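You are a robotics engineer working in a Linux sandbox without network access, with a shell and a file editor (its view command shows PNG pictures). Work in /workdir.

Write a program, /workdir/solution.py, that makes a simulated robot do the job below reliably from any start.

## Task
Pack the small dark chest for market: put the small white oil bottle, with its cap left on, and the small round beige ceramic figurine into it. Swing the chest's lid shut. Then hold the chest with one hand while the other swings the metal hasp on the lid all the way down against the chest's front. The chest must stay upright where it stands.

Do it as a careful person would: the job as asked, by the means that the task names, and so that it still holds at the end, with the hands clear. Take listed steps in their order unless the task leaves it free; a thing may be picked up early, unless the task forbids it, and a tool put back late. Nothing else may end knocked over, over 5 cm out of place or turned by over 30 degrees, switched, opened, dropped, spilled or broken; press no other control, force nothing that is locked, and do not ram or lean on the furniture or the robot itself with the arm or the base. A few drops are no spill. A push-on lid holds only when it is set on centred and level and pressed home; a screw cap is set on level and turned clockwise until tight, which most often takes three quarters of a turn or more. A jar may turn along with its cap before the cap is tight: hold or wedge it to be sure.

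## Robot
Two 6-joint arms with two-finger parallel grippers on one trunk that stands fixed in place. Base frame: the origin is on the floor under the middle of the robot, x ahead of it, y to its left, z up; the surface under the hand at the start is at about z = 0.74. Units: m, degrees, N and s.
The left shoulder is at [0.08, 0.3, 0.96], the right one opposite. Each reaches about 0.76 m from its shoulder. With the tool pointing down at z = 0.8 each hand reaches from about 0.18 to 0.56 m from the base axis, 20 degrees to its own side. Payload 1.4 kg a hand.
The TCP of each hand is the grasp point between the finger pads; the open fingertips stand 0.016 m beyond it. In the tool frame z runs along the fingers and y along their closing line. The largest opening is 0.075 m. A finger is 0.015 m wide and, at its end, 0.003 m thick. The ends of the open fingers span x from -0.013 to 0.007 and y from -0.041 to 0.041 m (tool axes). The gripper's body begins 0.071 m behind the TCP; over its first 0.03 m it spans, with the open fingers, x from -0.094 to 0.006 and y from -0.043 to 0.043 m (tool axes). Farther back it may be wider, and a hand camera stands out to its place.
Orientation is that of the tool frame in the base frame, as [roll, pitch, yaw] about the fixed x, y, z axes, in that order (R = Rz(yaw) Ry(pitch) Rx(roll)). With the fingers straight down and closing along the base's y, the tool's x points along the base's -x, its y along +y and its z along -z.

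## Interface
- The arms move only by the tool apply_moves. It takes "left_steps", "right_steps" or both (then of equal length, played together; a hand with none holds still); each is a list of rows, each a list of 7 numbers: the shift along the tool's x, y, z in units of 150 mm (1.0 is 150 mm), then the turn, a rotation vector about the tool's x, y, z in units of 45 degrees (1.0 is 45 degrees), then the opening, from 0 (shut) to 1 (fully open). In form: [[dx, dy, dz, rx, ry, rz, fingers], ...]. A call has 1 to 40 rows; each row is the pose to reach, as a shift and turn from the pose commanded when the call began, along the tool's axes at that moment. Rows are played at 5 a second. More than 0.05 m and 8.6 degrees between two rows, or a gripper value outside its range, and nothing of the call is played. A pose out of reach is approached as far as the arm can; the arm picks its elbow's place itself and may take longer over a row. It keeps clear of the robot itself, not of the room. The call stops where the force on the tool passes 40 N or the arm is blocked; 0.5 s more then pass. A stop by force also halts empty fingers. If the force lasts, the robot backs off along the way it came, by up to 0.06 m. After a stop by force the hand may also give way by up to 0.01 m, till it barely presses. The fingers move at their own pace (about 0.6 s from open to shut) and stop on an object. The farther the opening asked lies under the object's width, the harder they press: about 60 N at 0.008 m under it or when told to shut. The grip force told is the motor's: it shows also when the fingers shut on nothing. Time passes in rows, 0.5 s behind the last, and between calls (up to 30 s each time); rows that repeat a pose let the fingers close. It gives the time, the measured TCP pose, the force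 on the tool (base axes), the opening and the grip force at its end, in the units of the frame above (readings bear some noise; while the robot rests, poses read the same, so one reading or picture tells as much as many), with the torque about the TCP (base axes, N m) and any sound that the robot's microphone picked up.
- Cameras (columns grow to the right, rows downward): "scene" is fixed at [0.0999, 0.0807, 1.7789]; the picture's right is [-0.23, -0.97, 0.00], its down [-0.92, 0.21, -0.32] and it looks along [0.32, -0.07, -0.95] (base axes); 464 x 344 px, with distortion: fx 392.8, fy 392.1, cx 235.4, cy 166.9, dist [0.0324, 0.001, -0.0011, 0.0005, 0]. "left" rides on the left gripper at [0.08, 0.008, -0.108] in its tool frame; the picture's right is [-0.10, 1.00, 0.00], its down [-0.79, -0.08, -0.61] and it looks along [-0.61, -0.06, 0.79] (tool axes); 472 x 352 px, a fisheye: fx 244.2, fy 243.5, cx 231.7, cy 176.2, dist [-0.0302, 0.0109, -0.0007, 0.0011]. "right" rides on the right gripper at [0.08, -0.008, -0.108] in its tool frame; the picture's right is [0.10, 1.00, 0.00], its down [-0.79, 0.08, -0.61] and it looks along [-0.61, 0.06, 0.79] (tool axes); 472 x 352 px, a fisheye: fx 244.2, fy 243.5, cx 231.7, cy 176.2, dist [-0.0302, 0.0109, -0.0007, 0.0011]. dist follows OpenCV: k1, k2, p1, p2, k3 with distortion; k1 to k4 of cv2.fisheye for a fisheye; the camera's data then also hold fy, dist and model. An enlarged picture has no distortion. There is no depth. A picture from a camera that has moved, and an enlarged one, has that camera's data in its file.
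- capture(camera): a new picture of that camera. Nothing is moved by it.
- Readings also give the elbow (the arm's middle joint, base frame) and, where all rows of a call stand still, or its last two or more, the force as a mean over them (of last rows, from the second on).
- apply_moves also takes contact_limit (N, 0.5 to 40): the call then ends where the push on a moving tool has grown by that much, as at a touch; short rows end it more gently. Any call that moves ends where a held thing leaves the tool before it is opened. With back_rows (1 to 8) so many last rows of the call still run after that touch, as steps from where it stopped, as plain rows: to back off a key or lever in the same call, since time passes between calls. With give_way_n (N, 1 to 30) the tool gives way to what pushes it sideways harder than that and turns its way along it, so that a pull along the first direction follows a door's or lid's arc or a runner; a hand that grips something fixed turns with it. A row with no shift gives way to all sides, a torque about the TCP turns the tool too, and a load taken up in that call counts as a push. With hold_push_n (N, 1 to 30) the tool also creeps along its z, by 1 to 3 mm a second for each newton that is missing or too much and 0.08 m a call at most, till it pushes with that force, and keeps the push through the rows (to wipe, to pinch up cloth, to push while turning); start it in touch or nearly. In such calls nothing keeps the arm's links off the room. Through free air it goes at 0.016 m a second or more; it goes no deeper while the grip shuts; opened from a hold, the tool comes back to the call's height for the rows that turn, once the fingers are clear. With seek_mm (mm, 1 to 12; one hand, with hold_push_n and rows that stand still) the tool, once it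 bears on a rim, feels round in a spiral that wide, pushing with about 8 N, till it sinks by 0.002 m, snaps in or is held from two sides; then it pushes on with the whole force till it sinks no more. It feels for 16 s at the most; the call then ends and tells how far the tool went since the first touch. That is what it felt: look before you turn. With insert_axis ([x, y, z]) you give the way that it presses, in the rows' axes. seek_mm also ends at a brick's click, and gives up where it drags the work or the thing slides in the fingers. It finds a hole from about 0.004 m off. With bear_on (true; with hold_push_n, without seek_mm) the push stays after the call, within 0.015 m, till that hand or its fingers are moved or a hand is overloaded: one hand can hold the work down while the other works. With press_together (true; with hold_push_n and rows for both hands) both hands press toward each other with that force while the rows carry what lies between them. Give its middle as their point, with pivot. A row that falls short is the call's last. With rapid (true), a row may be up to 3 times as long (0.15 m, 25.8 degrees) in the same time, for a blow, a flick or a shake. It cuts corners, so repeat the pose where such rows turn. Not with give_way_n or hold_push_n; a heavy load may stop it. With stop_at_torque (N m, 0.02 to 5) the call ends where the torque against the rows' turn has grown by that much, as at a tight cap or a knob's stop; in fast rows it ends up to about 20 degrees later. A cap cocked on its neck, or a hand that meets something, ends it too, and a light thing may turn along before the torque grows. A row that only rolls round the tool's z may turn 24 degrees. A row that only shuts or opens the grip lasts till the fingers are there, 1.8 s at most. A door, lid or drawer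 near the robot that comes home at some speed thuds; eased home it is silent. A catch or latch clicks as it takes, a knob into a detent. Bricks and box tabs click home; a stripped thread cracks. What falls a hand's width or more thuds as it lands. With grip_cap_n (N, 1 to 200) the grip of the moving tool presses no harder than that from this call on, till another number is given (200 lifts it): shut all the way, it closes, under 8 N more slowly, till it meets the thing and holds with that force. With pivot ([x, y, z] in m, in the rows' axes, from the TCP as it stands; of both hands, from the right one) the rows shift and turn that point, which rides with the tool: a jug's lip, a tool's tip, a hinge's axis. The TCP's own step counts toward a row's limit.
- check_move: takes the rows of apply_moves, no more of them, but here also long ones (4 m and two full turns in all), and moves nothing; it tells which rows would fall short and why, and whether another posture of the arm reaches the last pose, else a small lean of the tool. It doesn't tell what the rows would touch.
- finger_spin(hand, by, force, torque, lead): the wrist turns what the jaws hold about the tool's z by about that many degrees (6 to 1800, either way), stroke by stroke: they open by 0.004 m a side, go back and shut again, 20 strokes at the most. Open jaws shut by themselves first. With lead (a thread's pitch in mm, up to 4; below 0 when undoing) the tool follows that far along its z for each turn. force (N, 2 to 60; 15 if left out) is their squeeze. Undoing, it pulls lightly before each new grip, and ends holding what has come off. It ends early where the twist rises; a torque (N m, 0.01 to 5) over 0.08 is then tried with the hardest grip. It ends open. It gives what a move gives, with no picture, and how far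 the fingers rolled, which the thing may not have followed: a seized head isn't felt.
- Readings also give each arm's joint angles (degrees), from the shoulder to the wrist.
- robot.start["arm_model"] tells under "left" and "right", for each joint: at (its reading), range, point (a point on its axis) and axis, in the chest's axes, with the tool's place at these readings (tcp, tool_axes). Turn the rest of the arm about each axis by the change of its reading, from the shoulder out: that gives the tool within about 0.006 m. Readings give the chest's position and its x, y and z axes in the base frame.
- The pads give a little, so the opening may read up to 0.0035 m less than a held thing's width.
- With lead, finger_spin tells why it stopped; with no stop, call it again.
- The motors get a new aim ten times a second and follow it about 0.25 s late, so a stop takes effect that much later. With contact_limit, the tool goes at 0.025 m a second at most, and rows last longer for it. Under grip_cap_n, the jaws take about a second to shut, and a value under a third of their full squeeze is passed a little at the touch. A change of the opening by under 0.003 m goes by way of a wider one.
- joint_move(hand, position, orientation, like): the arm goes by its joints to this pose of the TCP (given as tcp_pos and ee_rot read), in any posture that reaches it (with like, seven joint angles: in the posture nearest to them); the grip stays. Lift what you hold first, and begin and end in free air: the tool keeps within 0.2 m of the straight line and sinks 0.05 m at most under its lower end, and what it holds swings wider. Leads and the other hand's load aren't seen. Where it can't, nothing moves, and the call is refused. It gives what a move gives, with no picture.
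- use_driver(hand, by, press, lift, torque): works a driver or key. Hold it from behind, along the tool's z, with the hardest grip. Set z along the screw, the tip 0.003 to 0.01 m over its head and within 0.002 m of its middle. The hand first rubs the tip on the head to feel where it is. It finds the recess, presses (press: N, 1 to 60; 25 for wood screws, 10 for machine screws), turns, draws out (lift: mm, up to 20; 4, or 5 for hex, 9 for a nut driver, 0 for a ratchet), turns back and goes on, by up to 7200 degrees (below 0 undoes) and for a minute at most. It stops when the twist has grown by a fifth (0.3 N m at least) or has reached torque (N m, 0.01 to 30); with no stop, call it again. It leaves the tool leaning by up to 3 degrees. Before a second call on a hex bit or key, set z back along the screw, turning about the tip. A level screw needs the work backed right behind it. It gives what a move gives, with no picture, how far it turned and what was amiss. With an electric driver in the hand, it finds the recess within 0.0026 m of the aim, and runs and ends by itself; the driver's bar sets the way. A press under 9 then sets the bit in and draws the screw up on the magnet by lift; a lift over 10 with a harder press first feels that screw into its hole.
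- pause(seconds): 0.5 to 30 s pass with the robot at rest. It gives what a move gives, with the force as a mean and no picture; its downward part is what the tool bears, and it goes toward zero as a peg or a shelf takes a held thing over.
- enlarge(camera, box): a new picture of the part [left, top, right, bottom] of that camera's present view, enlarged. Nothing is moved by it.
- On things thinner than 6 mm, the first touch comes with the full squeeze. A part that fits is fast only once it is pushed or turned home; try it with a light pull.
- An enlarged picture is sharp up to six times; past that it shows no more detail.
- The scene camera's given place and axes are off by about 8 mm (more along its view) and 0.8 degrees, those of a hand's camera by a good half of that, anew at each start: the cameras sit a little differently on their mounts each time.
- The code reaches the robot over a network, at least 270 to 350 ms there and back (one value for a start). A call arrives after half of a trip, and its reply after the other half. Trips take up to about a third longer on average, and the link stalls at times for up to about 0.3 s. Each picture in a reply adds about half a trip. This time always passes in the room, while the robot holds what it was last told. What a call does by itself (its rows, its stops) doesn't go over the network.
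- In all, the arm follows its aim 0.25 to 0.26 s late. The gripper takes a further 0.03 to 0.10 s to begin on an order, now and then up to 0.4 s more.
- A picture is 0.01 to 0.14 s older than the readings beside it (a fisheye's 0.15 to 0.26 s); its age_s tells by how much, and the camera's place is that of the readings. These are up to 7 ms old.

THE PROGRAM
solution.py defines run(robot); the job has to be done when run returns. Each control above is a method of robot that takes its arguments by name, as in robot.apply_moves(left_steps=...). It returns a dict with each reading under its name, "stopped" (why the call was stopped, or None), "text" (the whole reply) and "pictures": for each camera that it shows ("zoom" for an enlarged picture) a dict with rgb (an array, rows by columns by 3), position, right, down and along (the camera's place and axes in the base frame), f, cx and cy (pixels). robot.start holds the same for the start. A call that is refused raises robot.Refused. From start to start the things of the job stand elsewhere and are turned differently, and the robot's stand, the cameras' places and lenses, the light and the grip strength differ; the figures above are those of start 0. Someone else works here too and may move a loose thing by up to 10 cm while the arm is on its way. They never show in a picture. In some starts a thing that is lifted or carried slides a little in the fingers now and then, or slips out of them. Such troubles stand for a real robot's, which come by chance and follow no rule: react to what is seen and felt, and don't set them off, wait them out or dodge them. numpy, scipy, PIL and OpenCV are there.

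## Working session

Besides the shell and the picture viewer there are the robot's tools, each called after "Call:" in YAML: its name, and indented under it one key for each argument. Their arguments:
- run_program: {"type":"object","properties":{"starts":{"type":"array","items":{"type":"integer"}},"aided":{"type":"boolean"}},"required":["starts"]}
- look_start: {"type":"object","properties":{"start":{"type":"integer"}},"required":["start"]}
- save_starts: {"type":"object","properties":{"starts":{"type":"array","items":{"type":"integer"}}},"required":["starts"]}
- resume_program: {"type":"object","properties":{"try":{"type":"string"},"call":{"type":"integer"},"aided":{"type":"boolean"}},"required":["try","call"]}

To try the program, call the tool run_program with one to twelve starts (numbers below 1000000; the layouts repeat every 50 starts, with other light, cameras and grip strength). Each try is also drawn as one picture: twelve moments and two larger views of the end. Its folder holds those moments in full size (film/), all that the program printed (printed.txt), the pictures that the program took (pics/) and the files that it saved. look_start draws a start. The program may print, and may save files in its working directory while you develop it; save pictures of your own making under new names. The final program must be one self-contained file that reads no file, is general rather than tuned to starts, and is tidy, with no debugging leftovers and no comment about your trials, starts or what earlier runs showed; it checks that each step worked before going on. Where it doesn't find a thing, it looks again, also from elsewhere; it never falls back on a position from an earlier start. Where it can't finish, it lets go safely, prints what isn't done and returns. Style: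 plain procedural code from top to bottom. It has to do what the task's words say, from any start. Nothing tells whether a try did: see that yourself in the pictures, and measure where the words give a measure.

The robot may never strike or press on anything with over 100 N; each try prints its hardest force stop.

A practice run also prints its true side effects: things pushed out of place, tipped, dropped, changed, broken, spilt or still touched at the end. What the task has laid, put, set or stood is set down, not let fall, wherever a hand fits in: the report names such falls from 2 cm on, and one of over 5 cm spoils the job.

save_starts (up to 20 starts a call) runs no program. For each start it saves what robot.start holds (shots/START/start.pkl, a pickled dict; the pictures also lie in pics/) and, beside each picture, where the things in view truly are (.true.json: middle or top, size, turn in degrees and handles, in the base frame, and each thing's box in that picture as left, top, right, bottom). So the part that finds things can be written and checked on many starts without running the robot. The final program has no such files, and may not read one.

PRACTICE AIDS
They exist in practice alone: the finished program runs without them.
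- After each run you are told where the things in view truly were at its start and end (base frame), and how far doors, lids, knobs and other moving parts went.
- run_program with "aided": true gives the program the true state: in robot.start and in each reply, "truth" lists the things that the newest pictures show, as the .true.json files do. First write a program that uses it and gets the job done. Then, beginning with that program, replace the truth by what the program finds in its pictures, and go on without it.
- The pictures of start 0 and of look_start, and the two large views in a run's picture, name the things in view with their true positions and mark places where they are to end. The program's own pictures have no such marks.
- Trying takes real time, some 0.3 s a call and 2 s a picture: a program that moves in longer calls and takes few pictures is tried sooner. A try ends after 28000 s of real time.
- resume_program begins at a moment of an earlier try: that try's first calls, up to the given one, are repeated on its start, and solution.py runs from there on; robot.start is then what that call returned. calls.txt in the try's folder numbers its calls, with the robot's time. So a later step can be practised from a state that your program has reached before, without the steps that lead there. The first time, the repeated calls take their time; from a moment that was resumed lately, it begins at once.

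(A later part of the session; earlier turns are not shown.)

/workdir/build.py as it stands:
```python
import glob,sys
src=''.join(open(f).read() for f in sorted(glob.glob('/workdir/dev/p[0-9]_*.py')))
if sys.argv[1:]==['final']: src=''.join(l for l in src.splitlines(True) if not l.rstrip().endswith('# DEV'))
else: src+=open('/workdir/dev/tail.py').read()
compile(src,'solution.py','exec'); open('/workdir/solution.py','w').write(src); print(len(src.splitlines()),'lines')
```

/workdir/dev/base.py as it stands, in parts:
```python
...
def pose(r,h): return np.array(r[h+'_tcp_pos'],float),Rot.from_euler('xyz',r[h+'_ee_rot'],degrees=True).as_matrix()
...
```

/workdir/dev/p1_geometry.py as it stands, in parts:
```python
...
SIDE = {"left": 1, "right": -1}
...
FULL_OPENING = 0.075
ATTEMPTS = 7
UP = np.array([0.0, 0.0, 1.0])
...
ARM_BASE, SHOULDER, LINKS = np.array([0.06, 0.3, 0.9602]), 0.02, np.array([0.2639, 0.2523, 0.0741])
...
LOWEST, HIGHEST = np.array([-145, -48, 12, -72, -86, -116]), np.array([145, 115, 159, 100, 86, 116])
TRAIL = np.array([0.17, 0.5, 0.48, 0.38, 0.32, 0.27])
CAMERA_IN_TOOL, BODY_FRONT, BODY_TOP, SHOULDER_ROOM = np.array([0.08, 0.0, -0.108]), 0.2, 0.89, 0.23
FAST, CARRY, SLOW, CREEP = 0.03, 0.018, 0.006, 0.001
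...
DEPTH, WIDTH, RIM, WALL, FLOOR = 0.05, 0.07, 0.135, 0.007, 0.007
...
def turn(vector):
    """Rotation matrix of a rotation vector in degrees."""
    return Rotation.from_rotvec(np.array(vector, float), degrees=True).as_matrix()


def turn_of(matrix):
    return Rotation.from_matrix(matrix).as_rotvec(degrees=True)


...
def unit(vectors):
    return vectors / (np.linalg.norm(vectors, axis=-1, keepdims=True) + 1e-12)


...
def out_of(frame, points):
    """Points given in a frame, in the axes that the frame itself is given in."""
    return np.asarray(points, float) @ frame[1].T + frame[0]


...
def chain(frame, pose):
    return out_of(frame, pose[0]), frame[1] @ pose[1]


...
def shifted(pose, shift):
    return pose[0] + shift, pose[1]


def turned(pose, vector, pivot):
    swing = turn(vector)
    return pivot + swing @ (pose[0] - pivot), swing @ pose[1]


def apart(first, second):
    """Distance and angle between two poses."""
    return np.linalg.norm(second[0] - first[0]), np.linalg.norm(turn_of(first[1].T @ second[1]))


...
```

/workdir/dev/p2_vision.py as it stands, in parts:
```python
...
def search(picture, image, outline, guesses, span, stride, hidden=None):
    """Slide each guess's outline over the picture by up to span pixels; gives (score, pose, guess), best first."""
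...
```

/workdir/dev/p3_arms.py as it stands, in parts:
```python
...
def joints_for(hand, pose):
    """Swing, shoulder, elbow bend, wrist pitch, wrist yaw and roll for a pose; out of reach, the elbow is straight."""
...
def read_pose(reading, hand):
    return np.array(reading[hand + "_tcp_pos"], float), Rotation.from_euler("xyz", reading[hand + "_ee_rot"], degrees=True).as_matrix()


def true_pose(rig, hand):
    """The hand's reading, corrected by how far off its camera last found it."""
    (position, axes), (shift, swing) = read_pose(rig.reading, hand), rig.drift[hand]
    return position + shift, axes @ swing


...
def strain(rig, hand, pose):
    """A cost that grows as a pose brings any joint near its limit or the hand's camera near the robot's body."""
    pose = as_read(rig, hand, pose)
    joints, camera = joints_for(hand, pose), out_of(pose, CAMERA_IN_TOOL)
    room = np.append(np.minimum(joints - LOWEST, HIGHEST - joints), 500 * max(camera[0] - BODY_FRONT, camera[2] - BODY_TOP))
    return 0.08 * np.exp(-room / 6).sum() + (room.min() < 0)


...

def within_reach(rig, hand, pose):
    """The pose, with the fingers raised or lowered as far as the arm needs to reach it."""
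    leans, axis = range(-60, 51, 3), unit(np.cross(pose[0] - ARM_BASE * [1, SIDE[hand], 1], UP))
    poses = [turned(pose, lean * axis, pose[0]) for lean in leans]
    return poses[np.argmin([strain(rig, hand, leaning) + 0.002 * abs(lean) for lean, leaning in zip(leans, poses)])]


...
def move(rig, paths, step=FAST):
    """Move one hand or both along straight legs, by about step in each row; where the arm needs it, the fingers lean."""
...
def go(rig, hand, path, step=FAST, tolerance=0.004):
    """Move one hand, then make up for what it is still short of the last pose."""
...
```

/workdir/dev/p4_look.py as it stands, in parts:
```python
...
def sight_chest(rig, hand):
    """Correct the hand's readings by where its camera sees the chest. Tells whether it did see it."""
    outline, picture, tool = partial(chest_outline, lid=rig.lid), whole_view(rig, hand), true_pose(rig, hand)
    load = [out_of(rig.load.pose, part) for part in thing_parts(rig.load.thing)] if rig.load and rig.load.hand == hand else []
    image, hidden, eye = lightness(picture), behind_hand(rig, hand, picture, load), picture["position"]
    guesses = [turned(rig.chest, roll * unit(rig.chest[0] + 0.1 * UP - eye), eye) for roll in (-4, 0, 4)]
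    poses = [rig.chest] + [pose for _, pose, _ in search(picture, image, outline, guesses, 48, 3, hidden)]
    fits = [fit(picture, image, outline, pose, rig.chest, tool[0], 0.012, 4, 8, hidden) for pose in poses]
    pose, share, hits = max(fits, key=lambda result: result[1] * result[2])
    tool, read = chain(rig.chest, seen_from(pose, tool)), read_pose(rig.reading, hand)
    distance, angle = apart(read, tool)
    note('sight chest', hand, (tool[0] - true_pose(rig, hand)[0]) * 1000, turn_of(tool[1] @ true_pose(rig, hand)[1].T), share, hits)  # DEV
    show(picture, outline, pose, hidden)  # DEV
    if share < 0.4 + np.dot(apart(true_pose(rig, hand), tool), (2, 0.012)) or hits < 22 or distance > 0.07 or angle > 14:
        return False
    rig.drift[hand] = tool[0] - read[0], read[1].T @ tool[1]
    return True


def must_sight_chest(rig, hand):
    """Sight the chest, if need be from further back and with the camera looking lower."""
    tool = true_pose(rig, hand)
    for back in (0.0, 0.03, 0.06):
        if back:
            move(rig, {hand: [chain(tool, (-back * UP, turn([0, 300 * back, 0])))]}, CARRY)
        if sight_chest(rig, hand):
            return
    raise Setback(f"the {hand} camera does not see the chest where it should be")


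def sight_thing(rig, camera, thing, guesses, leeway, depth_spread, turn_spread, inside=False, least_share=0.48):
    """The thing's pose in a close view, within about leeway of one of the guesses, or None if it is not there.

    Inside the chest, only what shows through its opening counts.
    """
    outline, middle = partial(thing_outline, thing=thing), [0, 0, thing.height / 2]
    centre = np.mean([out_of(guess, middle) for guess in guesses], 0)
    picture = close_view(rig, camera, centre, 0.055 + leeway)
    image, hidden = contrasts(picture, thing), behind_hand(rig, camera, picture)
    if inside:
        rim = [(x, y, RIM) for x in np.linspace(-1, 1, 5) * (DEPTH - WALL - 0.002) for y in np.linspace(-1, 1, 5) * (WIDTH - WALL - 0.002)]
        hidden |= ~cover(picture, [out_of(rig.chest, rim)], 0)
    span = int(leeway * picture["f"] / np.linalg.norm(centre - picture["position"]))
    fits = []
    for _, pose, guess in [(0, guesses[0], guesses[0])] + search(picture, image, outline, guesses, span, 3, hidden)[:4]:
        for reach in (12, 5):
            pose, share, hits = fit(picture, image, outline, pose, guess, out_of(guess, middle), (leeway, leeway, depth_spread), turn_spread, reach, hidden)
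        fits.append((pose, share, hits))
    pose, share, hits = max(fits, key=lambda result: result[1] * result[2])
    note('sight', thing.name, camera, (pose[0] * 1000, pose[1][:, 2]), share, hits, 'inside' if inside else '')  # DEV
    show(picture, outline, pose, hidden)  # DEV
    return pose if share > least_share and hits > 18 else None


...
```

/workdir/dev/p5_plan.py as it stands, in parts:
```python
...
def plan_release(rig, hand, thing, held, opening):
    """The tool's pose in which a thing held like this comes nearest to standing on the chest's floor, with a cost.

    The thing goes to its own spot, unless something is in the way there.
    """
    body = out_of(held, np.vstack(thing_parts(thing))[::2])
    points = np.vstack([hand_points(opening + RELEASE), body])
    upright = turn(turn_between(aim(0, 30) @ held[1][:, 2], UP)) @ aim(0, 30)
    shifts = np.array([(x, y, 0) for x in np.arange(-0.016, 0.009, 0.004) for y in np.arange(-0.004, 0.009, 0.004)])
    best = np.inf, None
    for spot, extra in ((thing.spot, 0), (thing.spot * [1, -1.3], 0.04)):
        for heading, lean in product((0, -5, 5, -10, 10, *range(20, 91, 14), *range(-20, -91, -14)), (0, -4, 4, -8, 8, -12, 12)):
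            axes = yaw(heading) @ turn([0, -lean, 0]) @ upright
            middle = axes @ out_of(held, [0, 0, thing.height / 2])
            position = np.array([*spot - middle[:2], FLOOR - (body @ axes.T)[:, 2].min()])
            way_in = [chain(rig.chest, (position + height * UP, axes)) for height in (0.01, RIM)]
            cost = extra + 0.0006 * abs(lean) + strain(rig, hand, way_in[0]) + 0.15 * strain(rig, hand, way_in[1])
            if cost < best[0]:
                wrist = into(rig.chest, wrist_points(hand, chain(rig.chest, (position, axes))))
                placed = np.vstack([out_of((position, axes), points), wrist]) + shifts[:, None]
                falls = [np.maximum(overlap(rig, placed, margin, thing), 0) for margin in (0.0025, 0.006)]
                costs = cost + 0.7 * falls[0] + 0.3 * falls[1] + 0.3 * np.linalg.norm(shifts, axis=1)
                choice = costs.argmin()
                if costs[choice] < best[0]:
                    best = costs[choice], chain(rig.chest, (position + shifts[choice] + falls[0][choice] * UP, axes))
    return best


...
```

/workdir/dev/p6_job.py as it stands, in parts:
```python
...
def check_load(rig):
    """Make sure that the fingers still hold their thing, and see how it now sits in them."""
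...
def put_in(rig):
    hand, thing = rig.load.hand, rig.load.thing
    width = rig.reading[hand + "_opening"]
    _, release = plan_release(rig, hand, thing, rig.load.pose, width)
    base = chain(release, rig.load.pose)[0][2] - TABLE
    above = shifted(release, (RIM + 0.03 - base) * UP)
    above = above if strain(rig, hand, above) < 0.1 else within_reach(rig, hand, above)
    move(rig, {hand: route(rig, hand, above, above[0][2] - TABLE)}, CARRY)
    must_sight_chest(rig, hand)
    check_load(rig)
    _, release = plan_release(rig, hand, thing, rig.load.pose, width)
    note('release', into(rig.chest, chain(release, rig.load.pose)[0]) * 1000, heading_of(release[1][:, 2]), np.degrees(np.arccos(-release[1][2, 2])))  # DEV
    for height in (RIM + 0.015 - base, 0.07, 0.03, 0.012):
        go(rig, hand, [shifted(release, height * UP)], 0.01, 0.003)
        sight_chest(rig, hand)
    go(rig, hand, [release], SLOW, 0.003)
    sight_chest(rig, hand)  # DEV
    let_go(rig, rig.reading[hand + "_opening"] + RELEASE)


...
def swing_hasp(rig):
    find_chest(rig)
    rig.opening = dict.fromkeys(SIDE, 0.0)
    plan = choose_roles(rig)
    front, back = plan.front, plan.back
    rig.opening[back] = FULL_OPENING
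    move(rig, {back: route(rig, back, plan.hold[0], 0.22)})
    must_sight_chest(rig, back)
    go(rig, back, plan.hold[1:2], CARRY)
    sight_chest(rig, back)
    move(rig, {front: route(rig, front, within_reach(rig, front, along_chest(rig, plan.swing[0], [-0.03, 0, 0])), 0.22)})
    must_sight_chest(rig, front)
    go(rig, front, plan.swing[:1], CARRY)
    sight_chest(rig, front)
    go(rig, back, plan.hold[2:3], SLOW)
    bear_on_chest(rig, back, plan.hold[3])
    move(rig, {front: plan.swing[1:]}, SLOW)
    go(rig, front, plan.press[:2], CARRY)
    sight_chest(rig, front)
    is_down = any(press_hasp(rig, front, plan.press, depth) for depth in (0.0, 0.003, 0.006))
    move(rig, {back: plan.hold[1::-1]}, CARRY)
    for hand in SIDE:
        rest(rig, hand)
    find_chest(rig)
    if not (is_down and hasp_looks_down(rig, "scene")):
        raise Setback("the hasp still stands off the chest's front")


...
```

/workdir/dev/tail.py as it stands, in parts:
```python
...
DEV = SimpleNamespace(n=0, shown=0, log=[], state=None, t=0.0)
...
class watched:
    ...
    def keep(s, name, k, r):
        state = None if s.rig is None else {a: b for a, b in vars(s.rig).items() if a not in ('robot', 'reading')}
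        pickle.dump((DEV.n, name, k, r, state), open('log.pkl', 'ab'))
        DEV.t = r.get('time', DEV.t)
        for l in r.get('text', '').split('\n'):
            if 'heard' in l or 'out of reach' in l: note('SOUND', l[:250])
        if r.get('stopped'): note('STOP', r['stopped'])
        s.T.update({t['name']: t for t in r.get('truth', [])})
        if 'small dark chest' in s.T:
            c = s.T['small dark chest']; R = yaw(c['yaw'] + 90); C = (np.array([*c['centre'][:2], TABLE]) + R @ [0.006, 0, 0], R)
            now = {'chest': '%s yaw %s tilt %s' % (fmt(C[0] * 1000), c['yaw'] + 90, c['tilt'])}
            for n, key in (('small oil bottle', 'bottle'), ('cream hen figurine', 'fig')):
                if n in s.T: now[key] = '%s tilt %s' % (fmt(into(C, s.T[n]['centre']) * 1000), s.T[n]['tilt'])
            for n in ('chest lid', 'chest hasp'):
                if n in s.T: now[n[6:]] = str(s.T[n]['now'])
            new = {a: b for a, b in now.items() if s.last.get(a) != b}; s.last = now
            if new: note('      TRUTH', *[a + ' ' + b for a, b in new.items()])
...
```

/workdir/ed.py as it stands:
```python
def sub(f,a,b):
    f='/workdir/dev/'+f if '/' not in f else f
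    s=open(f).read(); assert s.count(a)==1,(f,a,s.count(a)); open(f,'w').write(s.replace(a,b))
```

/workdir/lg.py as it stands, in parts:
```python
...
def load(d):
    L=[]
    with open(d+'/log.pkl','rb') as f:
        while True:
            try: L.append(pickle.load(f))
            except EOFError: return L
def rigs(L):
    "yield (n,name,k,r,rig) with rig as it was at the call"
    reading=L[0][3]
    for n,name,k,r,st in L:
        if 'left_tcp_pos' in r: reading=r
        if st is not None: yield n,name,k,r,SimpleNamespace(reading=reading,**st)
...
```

View /tmp/m.png

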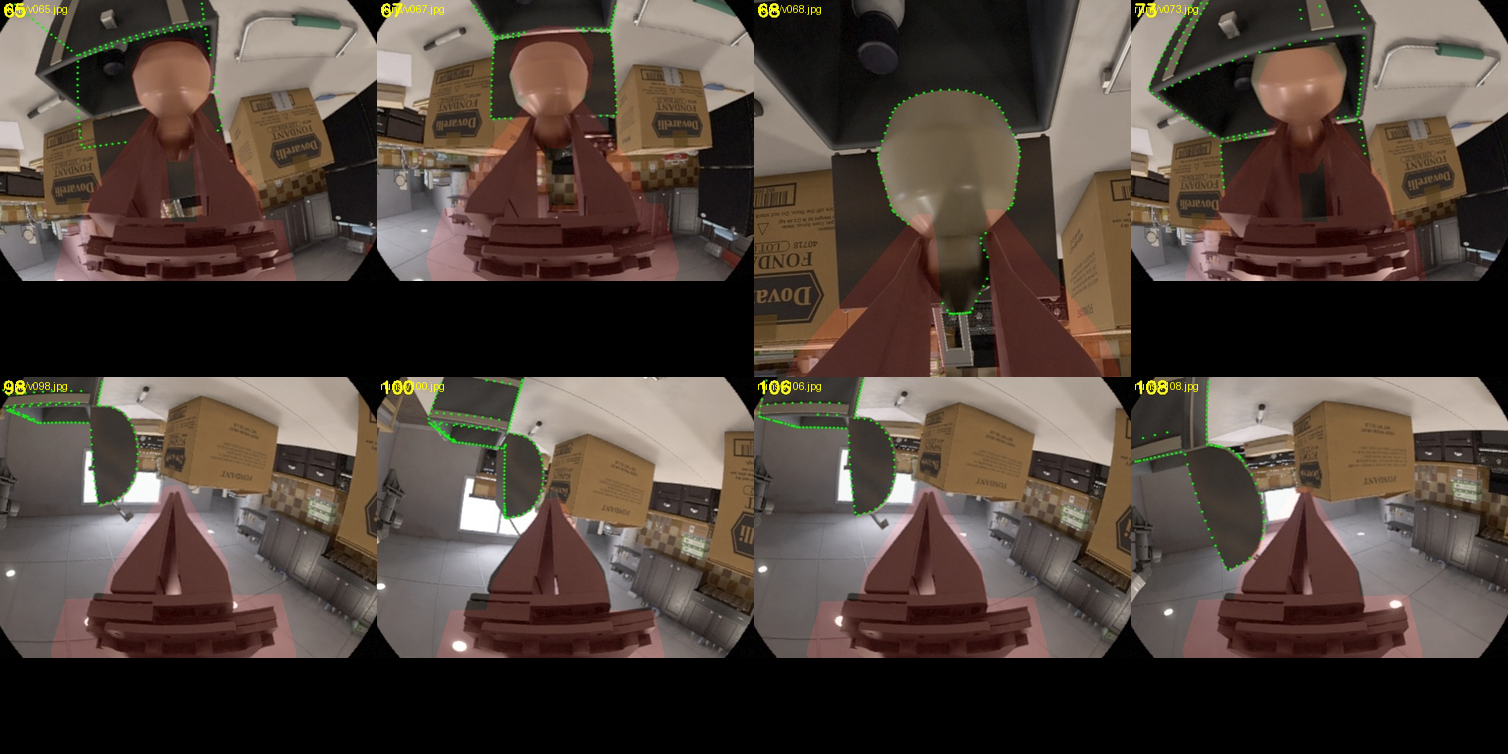

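```bash
cd /workdir && cat > t28.py <<'E'
from lg import *
L=load(sys.argv[1]); h=sys.argv[4]
for n,name,k,r,st in L:
    if int(sys.argv[2])<=n<=int(sys.argv[3]):
        s='%d %s t%s'%(n,name,r.get('time'))
        if h+'_tcp_pos' in r: s+=' tcp %s j %s'%(np.round(np.array(r[h+'_tcp_pos'])*1000),r[h+'_joint angles'])
        for c,p in r.get('pictures',{}).items():
            if c in(h,'zoom'): s+=' cam %s age %s'%((np.array(p['position'])*1000).round(),p.get('age_s'))
        print(s)
        if len(sys.argv)>5: print(r['text'][:600])
E
python3 t28.py runs/022_start35 61 80 left;  python3 t28.py runs/022_start35 97 103 left; python3 t28.py runs/022_start35 66 67 left 1
```

```text
61 apply_moves t135.0 tcp [488. 173. 825.] j [15.2, 23.9, 0.0, 134.9, -35.1, 86.2, -1.4]
62 apply_moves t137.1 tcp [482. 174. 845.] j [15.6, 18.6, 0.0, 133.9, -26.8, 86.7, -1.7]
63 enlarge tNone cam [358. 226. 843.] age 0.225
64 apply_moves t145.2 tcp [587.   4. 995.] j [33.6, 53.7, 0.0, 31.9, 51.6, 111.9, 24.3]
65 capture tNone cam [ 455.   15. 1010.] age 0.218
66 apply_moves t147.9 tcp [562.   7. 989.] j [33.5, 43.9, 0.0, 50.1, 44.2, 108.2, 27.0]
67 capture tNone cam [ 432.   19. 1015.] age 0.211
68 enlarge tNone cam [ 432.   19. 1013.] age 0.238
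69 apply_moves t153.1 tcp [596.   6. 951.] j [31.3, 57.6, 0.0, 32.8, 49.8, 106.3, 26.3]
70 apply_moves t155.4 tcp [586.  11. 923.] j [31.2, 60.2, 0.0, 32.0, 53.2, 105.6, 26.1]
71 apply_moves t156.6 tcp [585.  11. 924.] j [31.5, 60.3, 0.0, 31.3, 54.0, 106.0, 26.1]
72 apply_moves t157.9 tcp [582.  14. 923.] j [31.4, 59.0, 0.0, 34.0, 53.0, 106.2, 26.1]
73 capture tNone cam [454.  26. 960.] age 0.235
74 apply_moves t160.9 tcp [583.   5. 898.] j [32.6, 53.4, 0.0, 52.0, 37.0, 108.8, 30.2]
75 apply_moves t162.4 tcp [582.   7. 896.] j [32.4, 52.5, 0.0, 54.3, 35.1, 108.8, 29.9]
76 apply_moves t163.8 tcp [582.   6. 903.] j [32.6, 52.0, 0.0, 53.8, 35.7, 108.9, 30.1]
77 apply_moves t165.1 tcp [584.   5. 906.] j [32.5, 52.0, 0.0, 53.5, 35.4, 108.9, 30.1]
78 capture tNone cam [453.  10. 931.] age 0.224
79 apply_moves t168.5 tcp [574.  15. 858.] j [32.3, 51.9, 0.0, 63.6, 27.7, 109.4, 30.0]
80 apply_moves t170.0 tcp [574.  14. 858.] j [32.5, 51.6, 0.0, 64.2, 27.2, 109.4, 30.0]
97 apply_moves t205.4 tcp [665. 172. 984.] j [-0.9, 53.7, 0.0, 51.5, 18.3, 28.2, -23.9]
98 capture tNone cam [612. 284. 937.] age 0.214
99 apply_moves t208.5 tcp [ 652.  196. 1008.] j [-2.1, 57.6, 0.0, 30.8, 48.3, 32.9, -37.1]
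100 capture tNone cam [594. 314. 972.] age 0.237
101 apply_moves t210.8 tcp [648. 196. 999.] j [-2.1, 58.5, 0.0, 30.3, 50.5, 32.7, -37.4]
102 apply_moves t212.5 tcp [ 630.  228. 1000.] j [-5.6, 57.0, 0.0, 31.1, 58.2, 30.9, -42.7]
103 apply_moves t217.9 tcp [206. 530. 986.] j [-61.0, -12.1, 0.0, 114.6, 54.2, 81.5, -10.5]
66 apply_moves t147.9 tcp [562.   7. 989.] j [33.5, 43.9, 0.0, 50.1, 44.2, 108.2, 27.0]
time: 147.9
left_tcp_pos: [0.5625, 0.0067, 0.9887]
left_ee_rot: [-172.4, 44.3, -176.4]
left_wrist_force: [13.3, -8.2, 2.1]
left_wrist_torque: [0.12, 0.09, -0.03]
left_opening: 0.0254
left_finger_force: 27.3
left_joint angles: [33.5, 43.9, 0.0, 50.1, 44.2, 108.2, 27.0]
left_elbow: [0.2296, 0.1875, 1.149]
right_tcp_pos: [0.2329, -0.5135, 0.9514]
right_ee_rot: [-179.6, 16.7, 134.5]
right_wrist_force: [0.9, 1.1, -0.9]
right_wrist_torque: [-0.04, -0.02, -0.05]
right_opening: 0.0302
right_finger_force: 0.1
right_joint angles: [-50.9, -4.9, 0.0, 115.2, 53.0, 88.8, -5.2]
right_elbow: [0.0578, -0.2977,
67 capture tNone cam [ 432.   19. 1015.] age 0.211
taken
```

```bash
cd /workdir && cat > t29.py <<'E'
"drift against elbow bend"
from lg import *
import os
rows=[]
for d in sorted(glob.glob('runs/01[5-8]_start*')+glob.glob('runs/02[12]_start*')):
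    if not os.path.exists(d+'/log.pkl'): continue
    try: L=load(d)
    except Exception as e: continue
    N=open(d+'/notes.txt').read().splitlines()
    hand={int(l.split()[0]):float(l.split()[-2]) for l in N if 'sight chest' in l}
    R=list(rigs(L)); per={h:[] for h in SIDE}
    for (n,name,k,r,rig),(_,_,_,_,nxt) in zip(R,R[1:]):
        if n in hand and hand[n]>.6 and rig.lid in(0,100):
            h=k['camera']; b=joints_for(h,read_pose(rig.reading,h))[2]; s=nxt.drift[h][0]*1000; a=np.linalg.norm(turn_of(nxt.drift[h][1]))
            F=np.linalg.norm(rig.reading[h+'_wrist_force'])
            per[h].append((b,s[2],np.linalg.norm(s),a,F)); rows.append(per[h][-1])
    print(d[5:],*['%s z%.0f..%.0f a%.0f bmin%.0f Fmax%.0f |'%(h[0],min(x[1] for x in p),max(x[1] for x in p),max(x[3] for x in p),min(x[0] for x in p),max(x[4] for x in p)) for h,p in per.items() if p])
rows=np.array(rows)
for lo,hi in((0,25),(25,35),(35,45),(45,60),(60,80),(80,160)):
    q=rows[(rows[:,0]>=lo)&(rows[:,0]<hi)]; print(lo,hi,len(q),'z pct',np.percentile(q[:,1],[0,10,50,90,100]).round(),'dist',np.percentile(q[:,2],[50,90,100]).round(),'ang',np.percentile(q[:,3],[50,90,100]).round())
E
python3 t29.py
```

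```text
015_start1 l z3..4 a4 bmin36 Fmax8 |
015_start2 l z-19..-2 a7 bmin31 Fmax13 | r z11..11 a5 bmin92 Fmax2 |
015_start3 l z-14..-6 a4 bmin112 Fmax5 | r z-18..-5 a11 bmin52 Fmax7 |
015_start4 l z-7..2 a2 bmin29 Fmax8 | r z-4..5 a7 bmin63 Fmax6 |
016_start1 l z-1..5 a3 bmin37 Fmax12 | r z-17..-13 a6 bmin87 Fmax4 |
016_start2 l z-11..-10 a3 bmin102 Fmax2 | r z0..2 a2 bmin71 Fmax4 |
016_start5 l z-0..20 a9 bmin47 Fmax8 | r z-1..4 a4 bmin12 Fmax6 |
016_start6
017_start10
017_start2 l z-12..-6 a6 bmin56 Fmax10 | r z0..2 a3 bmin70 Fmax4 |
017_start6 l z-4..6 a3 bmin32 Fmax7 | r z-3..6 a14 bmin67 Fmax5 |
017_start7 l z3..8 a6 bmin36 Fmax8 | r z-4..-1 a10 bmin68 Fmax4 |
017_start8
017_start9 l z1..3 a2 bmin45 Fmax6 | r z-2..1 a4 bmin11 Fmax14 |
018_start7 l z4..10 a6 bmin36 Fmax8 | r z-10..-2 a8 bmin77 Fmax5 |
018_start8 l z-7..-1 a5 bmin57 Fmax5 | r z-8..-4 a2 bmin85 Fmax5 |
018_start9 l z1..6 a2 bmin49 Fmax8 | r z-3..1 a4 bmin44 Fmax8 |
021_start11 l z-2..2 a5 bmin37 Fmax6 | r z-5..4 a2 bmin101 Fmax5 |
021_start12 l z-6..-4 a2 bmin50 Fmax8 | r z-3..5 a3 bmin58 Fmax8 |
021_start13 l z-4..6 a3 bmin14 Fmax10 | r z-11..-8 a5 bmin55 Fmax6 |
021_start14
021_start15 l z-5..2 a5 bmin61 Fmax5 | r z-20..-16 a5 bmin82 Fmax9 |
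021_start16 l z-4..-1 a3 bmin78 Fmax9 | r z1..10 a3 bmin52 Fmax8 |
021_start17 l z-4..0 a2 bmin33 Fmax8 | r z-4..6 a5 bmin11 Fmax5 |
021_start8 l z-11..-3 a3 bmin89 Fmax6 | r z-4..-2 a6 bmin13 Fmax7 |
022_start0 l z4..17 a6 bmin84 Fmax5 | r z-6..1 a3 bmin21 Fmax6 |
022_start12 l z-6..-4 a3 bmin48 Fmax8 | r z-3..5 a3 bmin53 Fmax7 |
022_start14 l z-19..-14 a5 bmin92 Fmax5 | r z2..14 a5 bmin68 Fmax7 |
022_start17 l z-4..3 a3 bmin39 Fmax10 | r z-4..2 a2 bmin10 Fmax11 |
022_start2 l z-17..-5 a6 bmin35 Fmax9 | r z1..12 a5 bmin93 Fmax2 |
022_start35 l z-32..9 a11 bmin17 Fmax16 | r z8..19 a5 bmin22 Fmax7 |
022_start8 l z-8..-2 a4 bmin79 Fmax6 | r z-6..-1 a3 bmin85 Fmax5 |
0 25 15 z pct [-21. -13.  -1.   6.   9.] dist [17. 22. 25.] ang [3. 7. 8.]
25 35 16 z pct [-13. -11.  -2.   2.   9.] dist [13. 19. 20.] ang [3. 5. 6.]
35 45 31 z pct [-32. -11.  -2.   4.   9.] dist [14. 29. 36.] ang [ 4.  6. 11.]
45 60 75 z pct [-22.  -6.  -2.   4.   9.] dist [15. 25. 30.] ang [3. 6. 9.]
60 80 123 z pct [-26.  -8.  -2.   4.   7.] dist [13. 22. 31.] ang [3. 5. 9.]
80 160 296 z pct [-26. -12.  -2.   7.  20.] dist [15. 23. 38.] ang [ 3.  5. 14.]
```

```bash
cd /workdir && python3 - <<'E'
from ed import sub
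sub('p3_arms.py','''    """A cost that grows as a pose brings any joint near its limit or the hand's camera near the robot's body."""''',
'''    """A cost that grows as a pose stretches the arm or brings a joint near its limit or the hand's camera near the robot's body."""''')
sub('p3_arms.py','''    room = np.append(np.minimum(joints - LOWEST, HIGHEST - joints), 500 * max(camera[0] - BODY_FRONT, camera[2] - BODY_TOP))
''','''    body = 500 * max(camera[0] - BODY_FRONT, camera[2] - BODY_TOP)
    room = np.array([*np.minimum(joints - LOWEST, HIGHEST - joints), joints[2] - LEAST_BEND, body])
''')
sub('p1_geometry.py','''TRAIL = np.array([0.17, 0.5, 0.48, 0.38, 0.32, 0.27])''','''LEAST_BEND, TRAIL = 22, np.array([0.17, 0.5, 0.48, 0.38, 0.32, 0.27])''')
sub('p3_arms.py','''def within_reach(rig, hand, pose):
    """The pose, with the fingers raised or lowered as far as the arm needs to reach it."""
    leans, axis = range(-60, 51, 3), unit(np.cross(pose[0] - ARM_BASE * [1, SIDE[hand], 1], UP))
    poses = [turned(pose, lean * axis, pose[0]) for lean in leans]
''','''def within_reach(rig, hand, pose, pivot=(0, 0, 0)):
    """The pose, with the fingers raised or lowered about a point of the tool as far as the arm needs to reach it."""
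    leans, axis = range(-60, 51, 3), unit(np.cross(pose[0] - ARM_BASE * [1, SIDE[hand], 1], UP))
    poses = [turned(pose, lean * axis, out_of(pose, pivot)) for lean in leans]
''')
sub('p5_plan.py','''for height in (0.01, RIM)]''','''for height in (0.01, 0.08)]''')
sub('p5_plan.py','''0.15 * strain(rig, hand, way_in[1])''','''0.3 * strain(rig, hand, way_in[1])''')
sub('p4_look.py','''search(picture, image, outline, guesses, 48, 3, hidden)]''','''search(picture, image, outline, guesses, 66, 3, hidden)]''')
sub('p4_look.py','''or distance > 0.07 or angle > 14:''','''or distance > 0.08 or angle > 20:''')
sub('p4_look.py','''            move(rig, {hand: [chain(tool, (-back * UP, turn([0, 300 * back, 0])))]}, CARRY)
''','''            move(rig, {hand: [within_reach(rig, hand, chain(tool, (-back * UP, turn([0, 300 * back, 0]))))]}, CARRY)
''')
sub('p4_look.py','''def sight_thing(rig, camera''','''def settle(rig, hand, pose, step=CARRY, tolerance=0.004):
    """Go to a pose near the chest, and correct it for as long as the hand's camera finds the hand well off."""
    for _ in range(3):
        go(rig, hand, [pose], step, tolerance)
        sight_chest(rig, hand)
        if apart(true_pose(rig, hand), pose)[0] < tolerance + 0.003:
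            return


def sight_thing(rig, camera''')
sub('p6_job.py','''    above = shifted(release, (RIM + 0.03 - base) * UP)
    above = above if strain(rig, hand, above) < 0.1 else within_reach(rig, hand, above)
''','''    above = within_reach(rig, hand, shifted(release, (RIM + 0.045 - base) * UP), rig.load.pose[0])
''')
sub('p6_job.py','''    must_sight_chest(rig, hand)
    check_load(rig)
''','''    must_sight_chest(rig, hand)
    settle(rig, hand, within_reach(rig, hand, shifted(release, (RIM + 0.03 - base) * UP), rig.load.pose[0]), 0.01)
    check_load(rig)
''')
sub('p6_job.py','''    for height in (RIM + 0.015 - base, 0.07, 0.03, 0.012):
        go(rig, hand, [shifted(release, height * UP)], 0.01, 0.003)
        sight_chest(rig, hand)
''','''    for height in (RIM + 0.012 - base, 0.08):
        settle(rig, hand, within_reach(rig, hand, shifted(release, height * UP), rig.load.pose[0]), 0.01, 0.003)
    for height in (0.04, 0.012):
        settle(rig, hand, shifted(release, height * UP), 0.01, 0.003)
''')
sub('p6_job.py','''    go(rig, back, plan.hold[1:2], CARRY)
    sight_chest(rig, back)
''','''    settle(rig, back, plan.hold[1])
''')
sub('p6_job.py','''    go(rig, front, plan.swing[:1], CARRY)
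    sight_chest(rig, front)
''','''    settle(rig, front, plan.swing[0])
''')
sub('p1_geometry.py','ATTEMPTS = 7','ATTEMPTS = 10')
E
(python3 t13.py 33 35 8 > /tmp/p_a.txt 2>&1 &) ; python3 t13.py 37 31 17 18 > /tmp/p_b.txt 2>&1;  cat /tmp/p_a.txt /tmp/p_b.txt | sort -n | cut -c1-220; python3 t23.py 'runs/022_start*' | cut -c1-120
```

```text
 8 [0.41 0.14] | l  -8/35 c0.015 b94 put -76/43 at [ 13 -41   3] b101 | l  39/30 c0.019 b126 put   0/30 at [ 2 16 10] b111 | l 0.091 0.079  65/70  70/80 -64/70 -55/50 -65/55 20s
17 [0.52 0.03] | r  29/45 c0.018 b97 put -20/45 at [ 20 -31   9] b44 | l  -2/40 c0.017 b104 put   0/32 at [-3 12 12] b66 | l 0.028 0.010  65/70  70/80 -48/70 -35/50 -35/55 17s
18 [0.54 0.02] | l -38/50 c0.022 b43 put -20/46 at [ 13 -30  13] b69 | l  -3/35 c0.019 b122 put   0/31 at [-1 16 11] b56 | l 0.032 0.010  65/70  70/80 -48/70 -35/50 -35/55 15s
31 [0.58 0.05] | l -26/45 c0.019 b43 put -20/45 at [ 20 -31   9] b58 | l -20/40 c0.019 b119 put   0/36 at [ 7 16 13] b51 | r 0.027 0.028 -55/80 -70/80  48/77  35/50  35/55 13s
33 [0.61 0.05] | l -24/55 c0.029 b47 put -20/51 at [ 13 -30  20] b54 | l  -3/55 c0.032 b118 put   0/43 at [ 2 16 23] b47 | r 0.038 0.053 -45/80 -50/80  48/77  35/50  35/55 11s
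35 [0.58 0.  ] | r  15/50 c0.026 b103 put -20/50 at [ 20 -31  17] b40 | l -16/55 c0.030 b120 put   0/43 at [ 2 16 23] b47 | r 0.028 0.028 -55/80 -70/80  48/77  35/50  35/55 12s
37 [0.58 0.  ] | r  15/50 c0.024 b104 put -20/50 at [ 20 -31  17] b43 | l  -4/55 c0.029 b120 put   0/43 at [ 6 16 20] b48 | r 0.026 0.026 -55/80 -70/80  48/77  35/50  35/55 12s
022_start12 46 r - [0 0 0] [0 0 0] 0.00 0 False ['0', '0']
022_start2 88 r - [ -3 -10  17] [-4 -2  1] 0.53 72 True ['0.527', '72.1']
022_start35 98 l - [-14  -8  -9] [-6 11  1] 0.55 57 False ['0.548', '57']
022_start35 100 l - [-23 -11 -35] [-6 15 -5] 0.60 85 False ['0.611', '88']
022_start35 106 l - [-13  -6  -8] [-6 11  0] 0.58 54 True ['0.584', '53.7']Traceback (most recent call last):
  File "/workdir/t23.py", line 10, in <module>
    L=load(d); old={int(l.split()[0]):l.split()[-2:] for l in open(d+'/notes.txt') if 'sight chest' in l}
  File "/workdir/lg.py", line 4, in load
    with open(d+'/log.pkl','rb') as f:
         ~~~~^^^^^^^^^^^^^^^^^^^
FileNotFoundError: [Errno 2] No such file or directory: 'runs/022_start36/log.pkl'
```

```bash
cd /workdir && python3 - <<'E'
from ed import sub
sub('tail.py','''pickle.dump((DEV.n, name, k, r, state), open('log.pkl', 'ab'))''','''pickle.dump((DEV.n, name, k, dict(r, pictures={}) if name == 'apply_moves' else r, state), open('log.pkl', 'ab'))''')
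E
python3 build.py
```

```text
1294 lines
```

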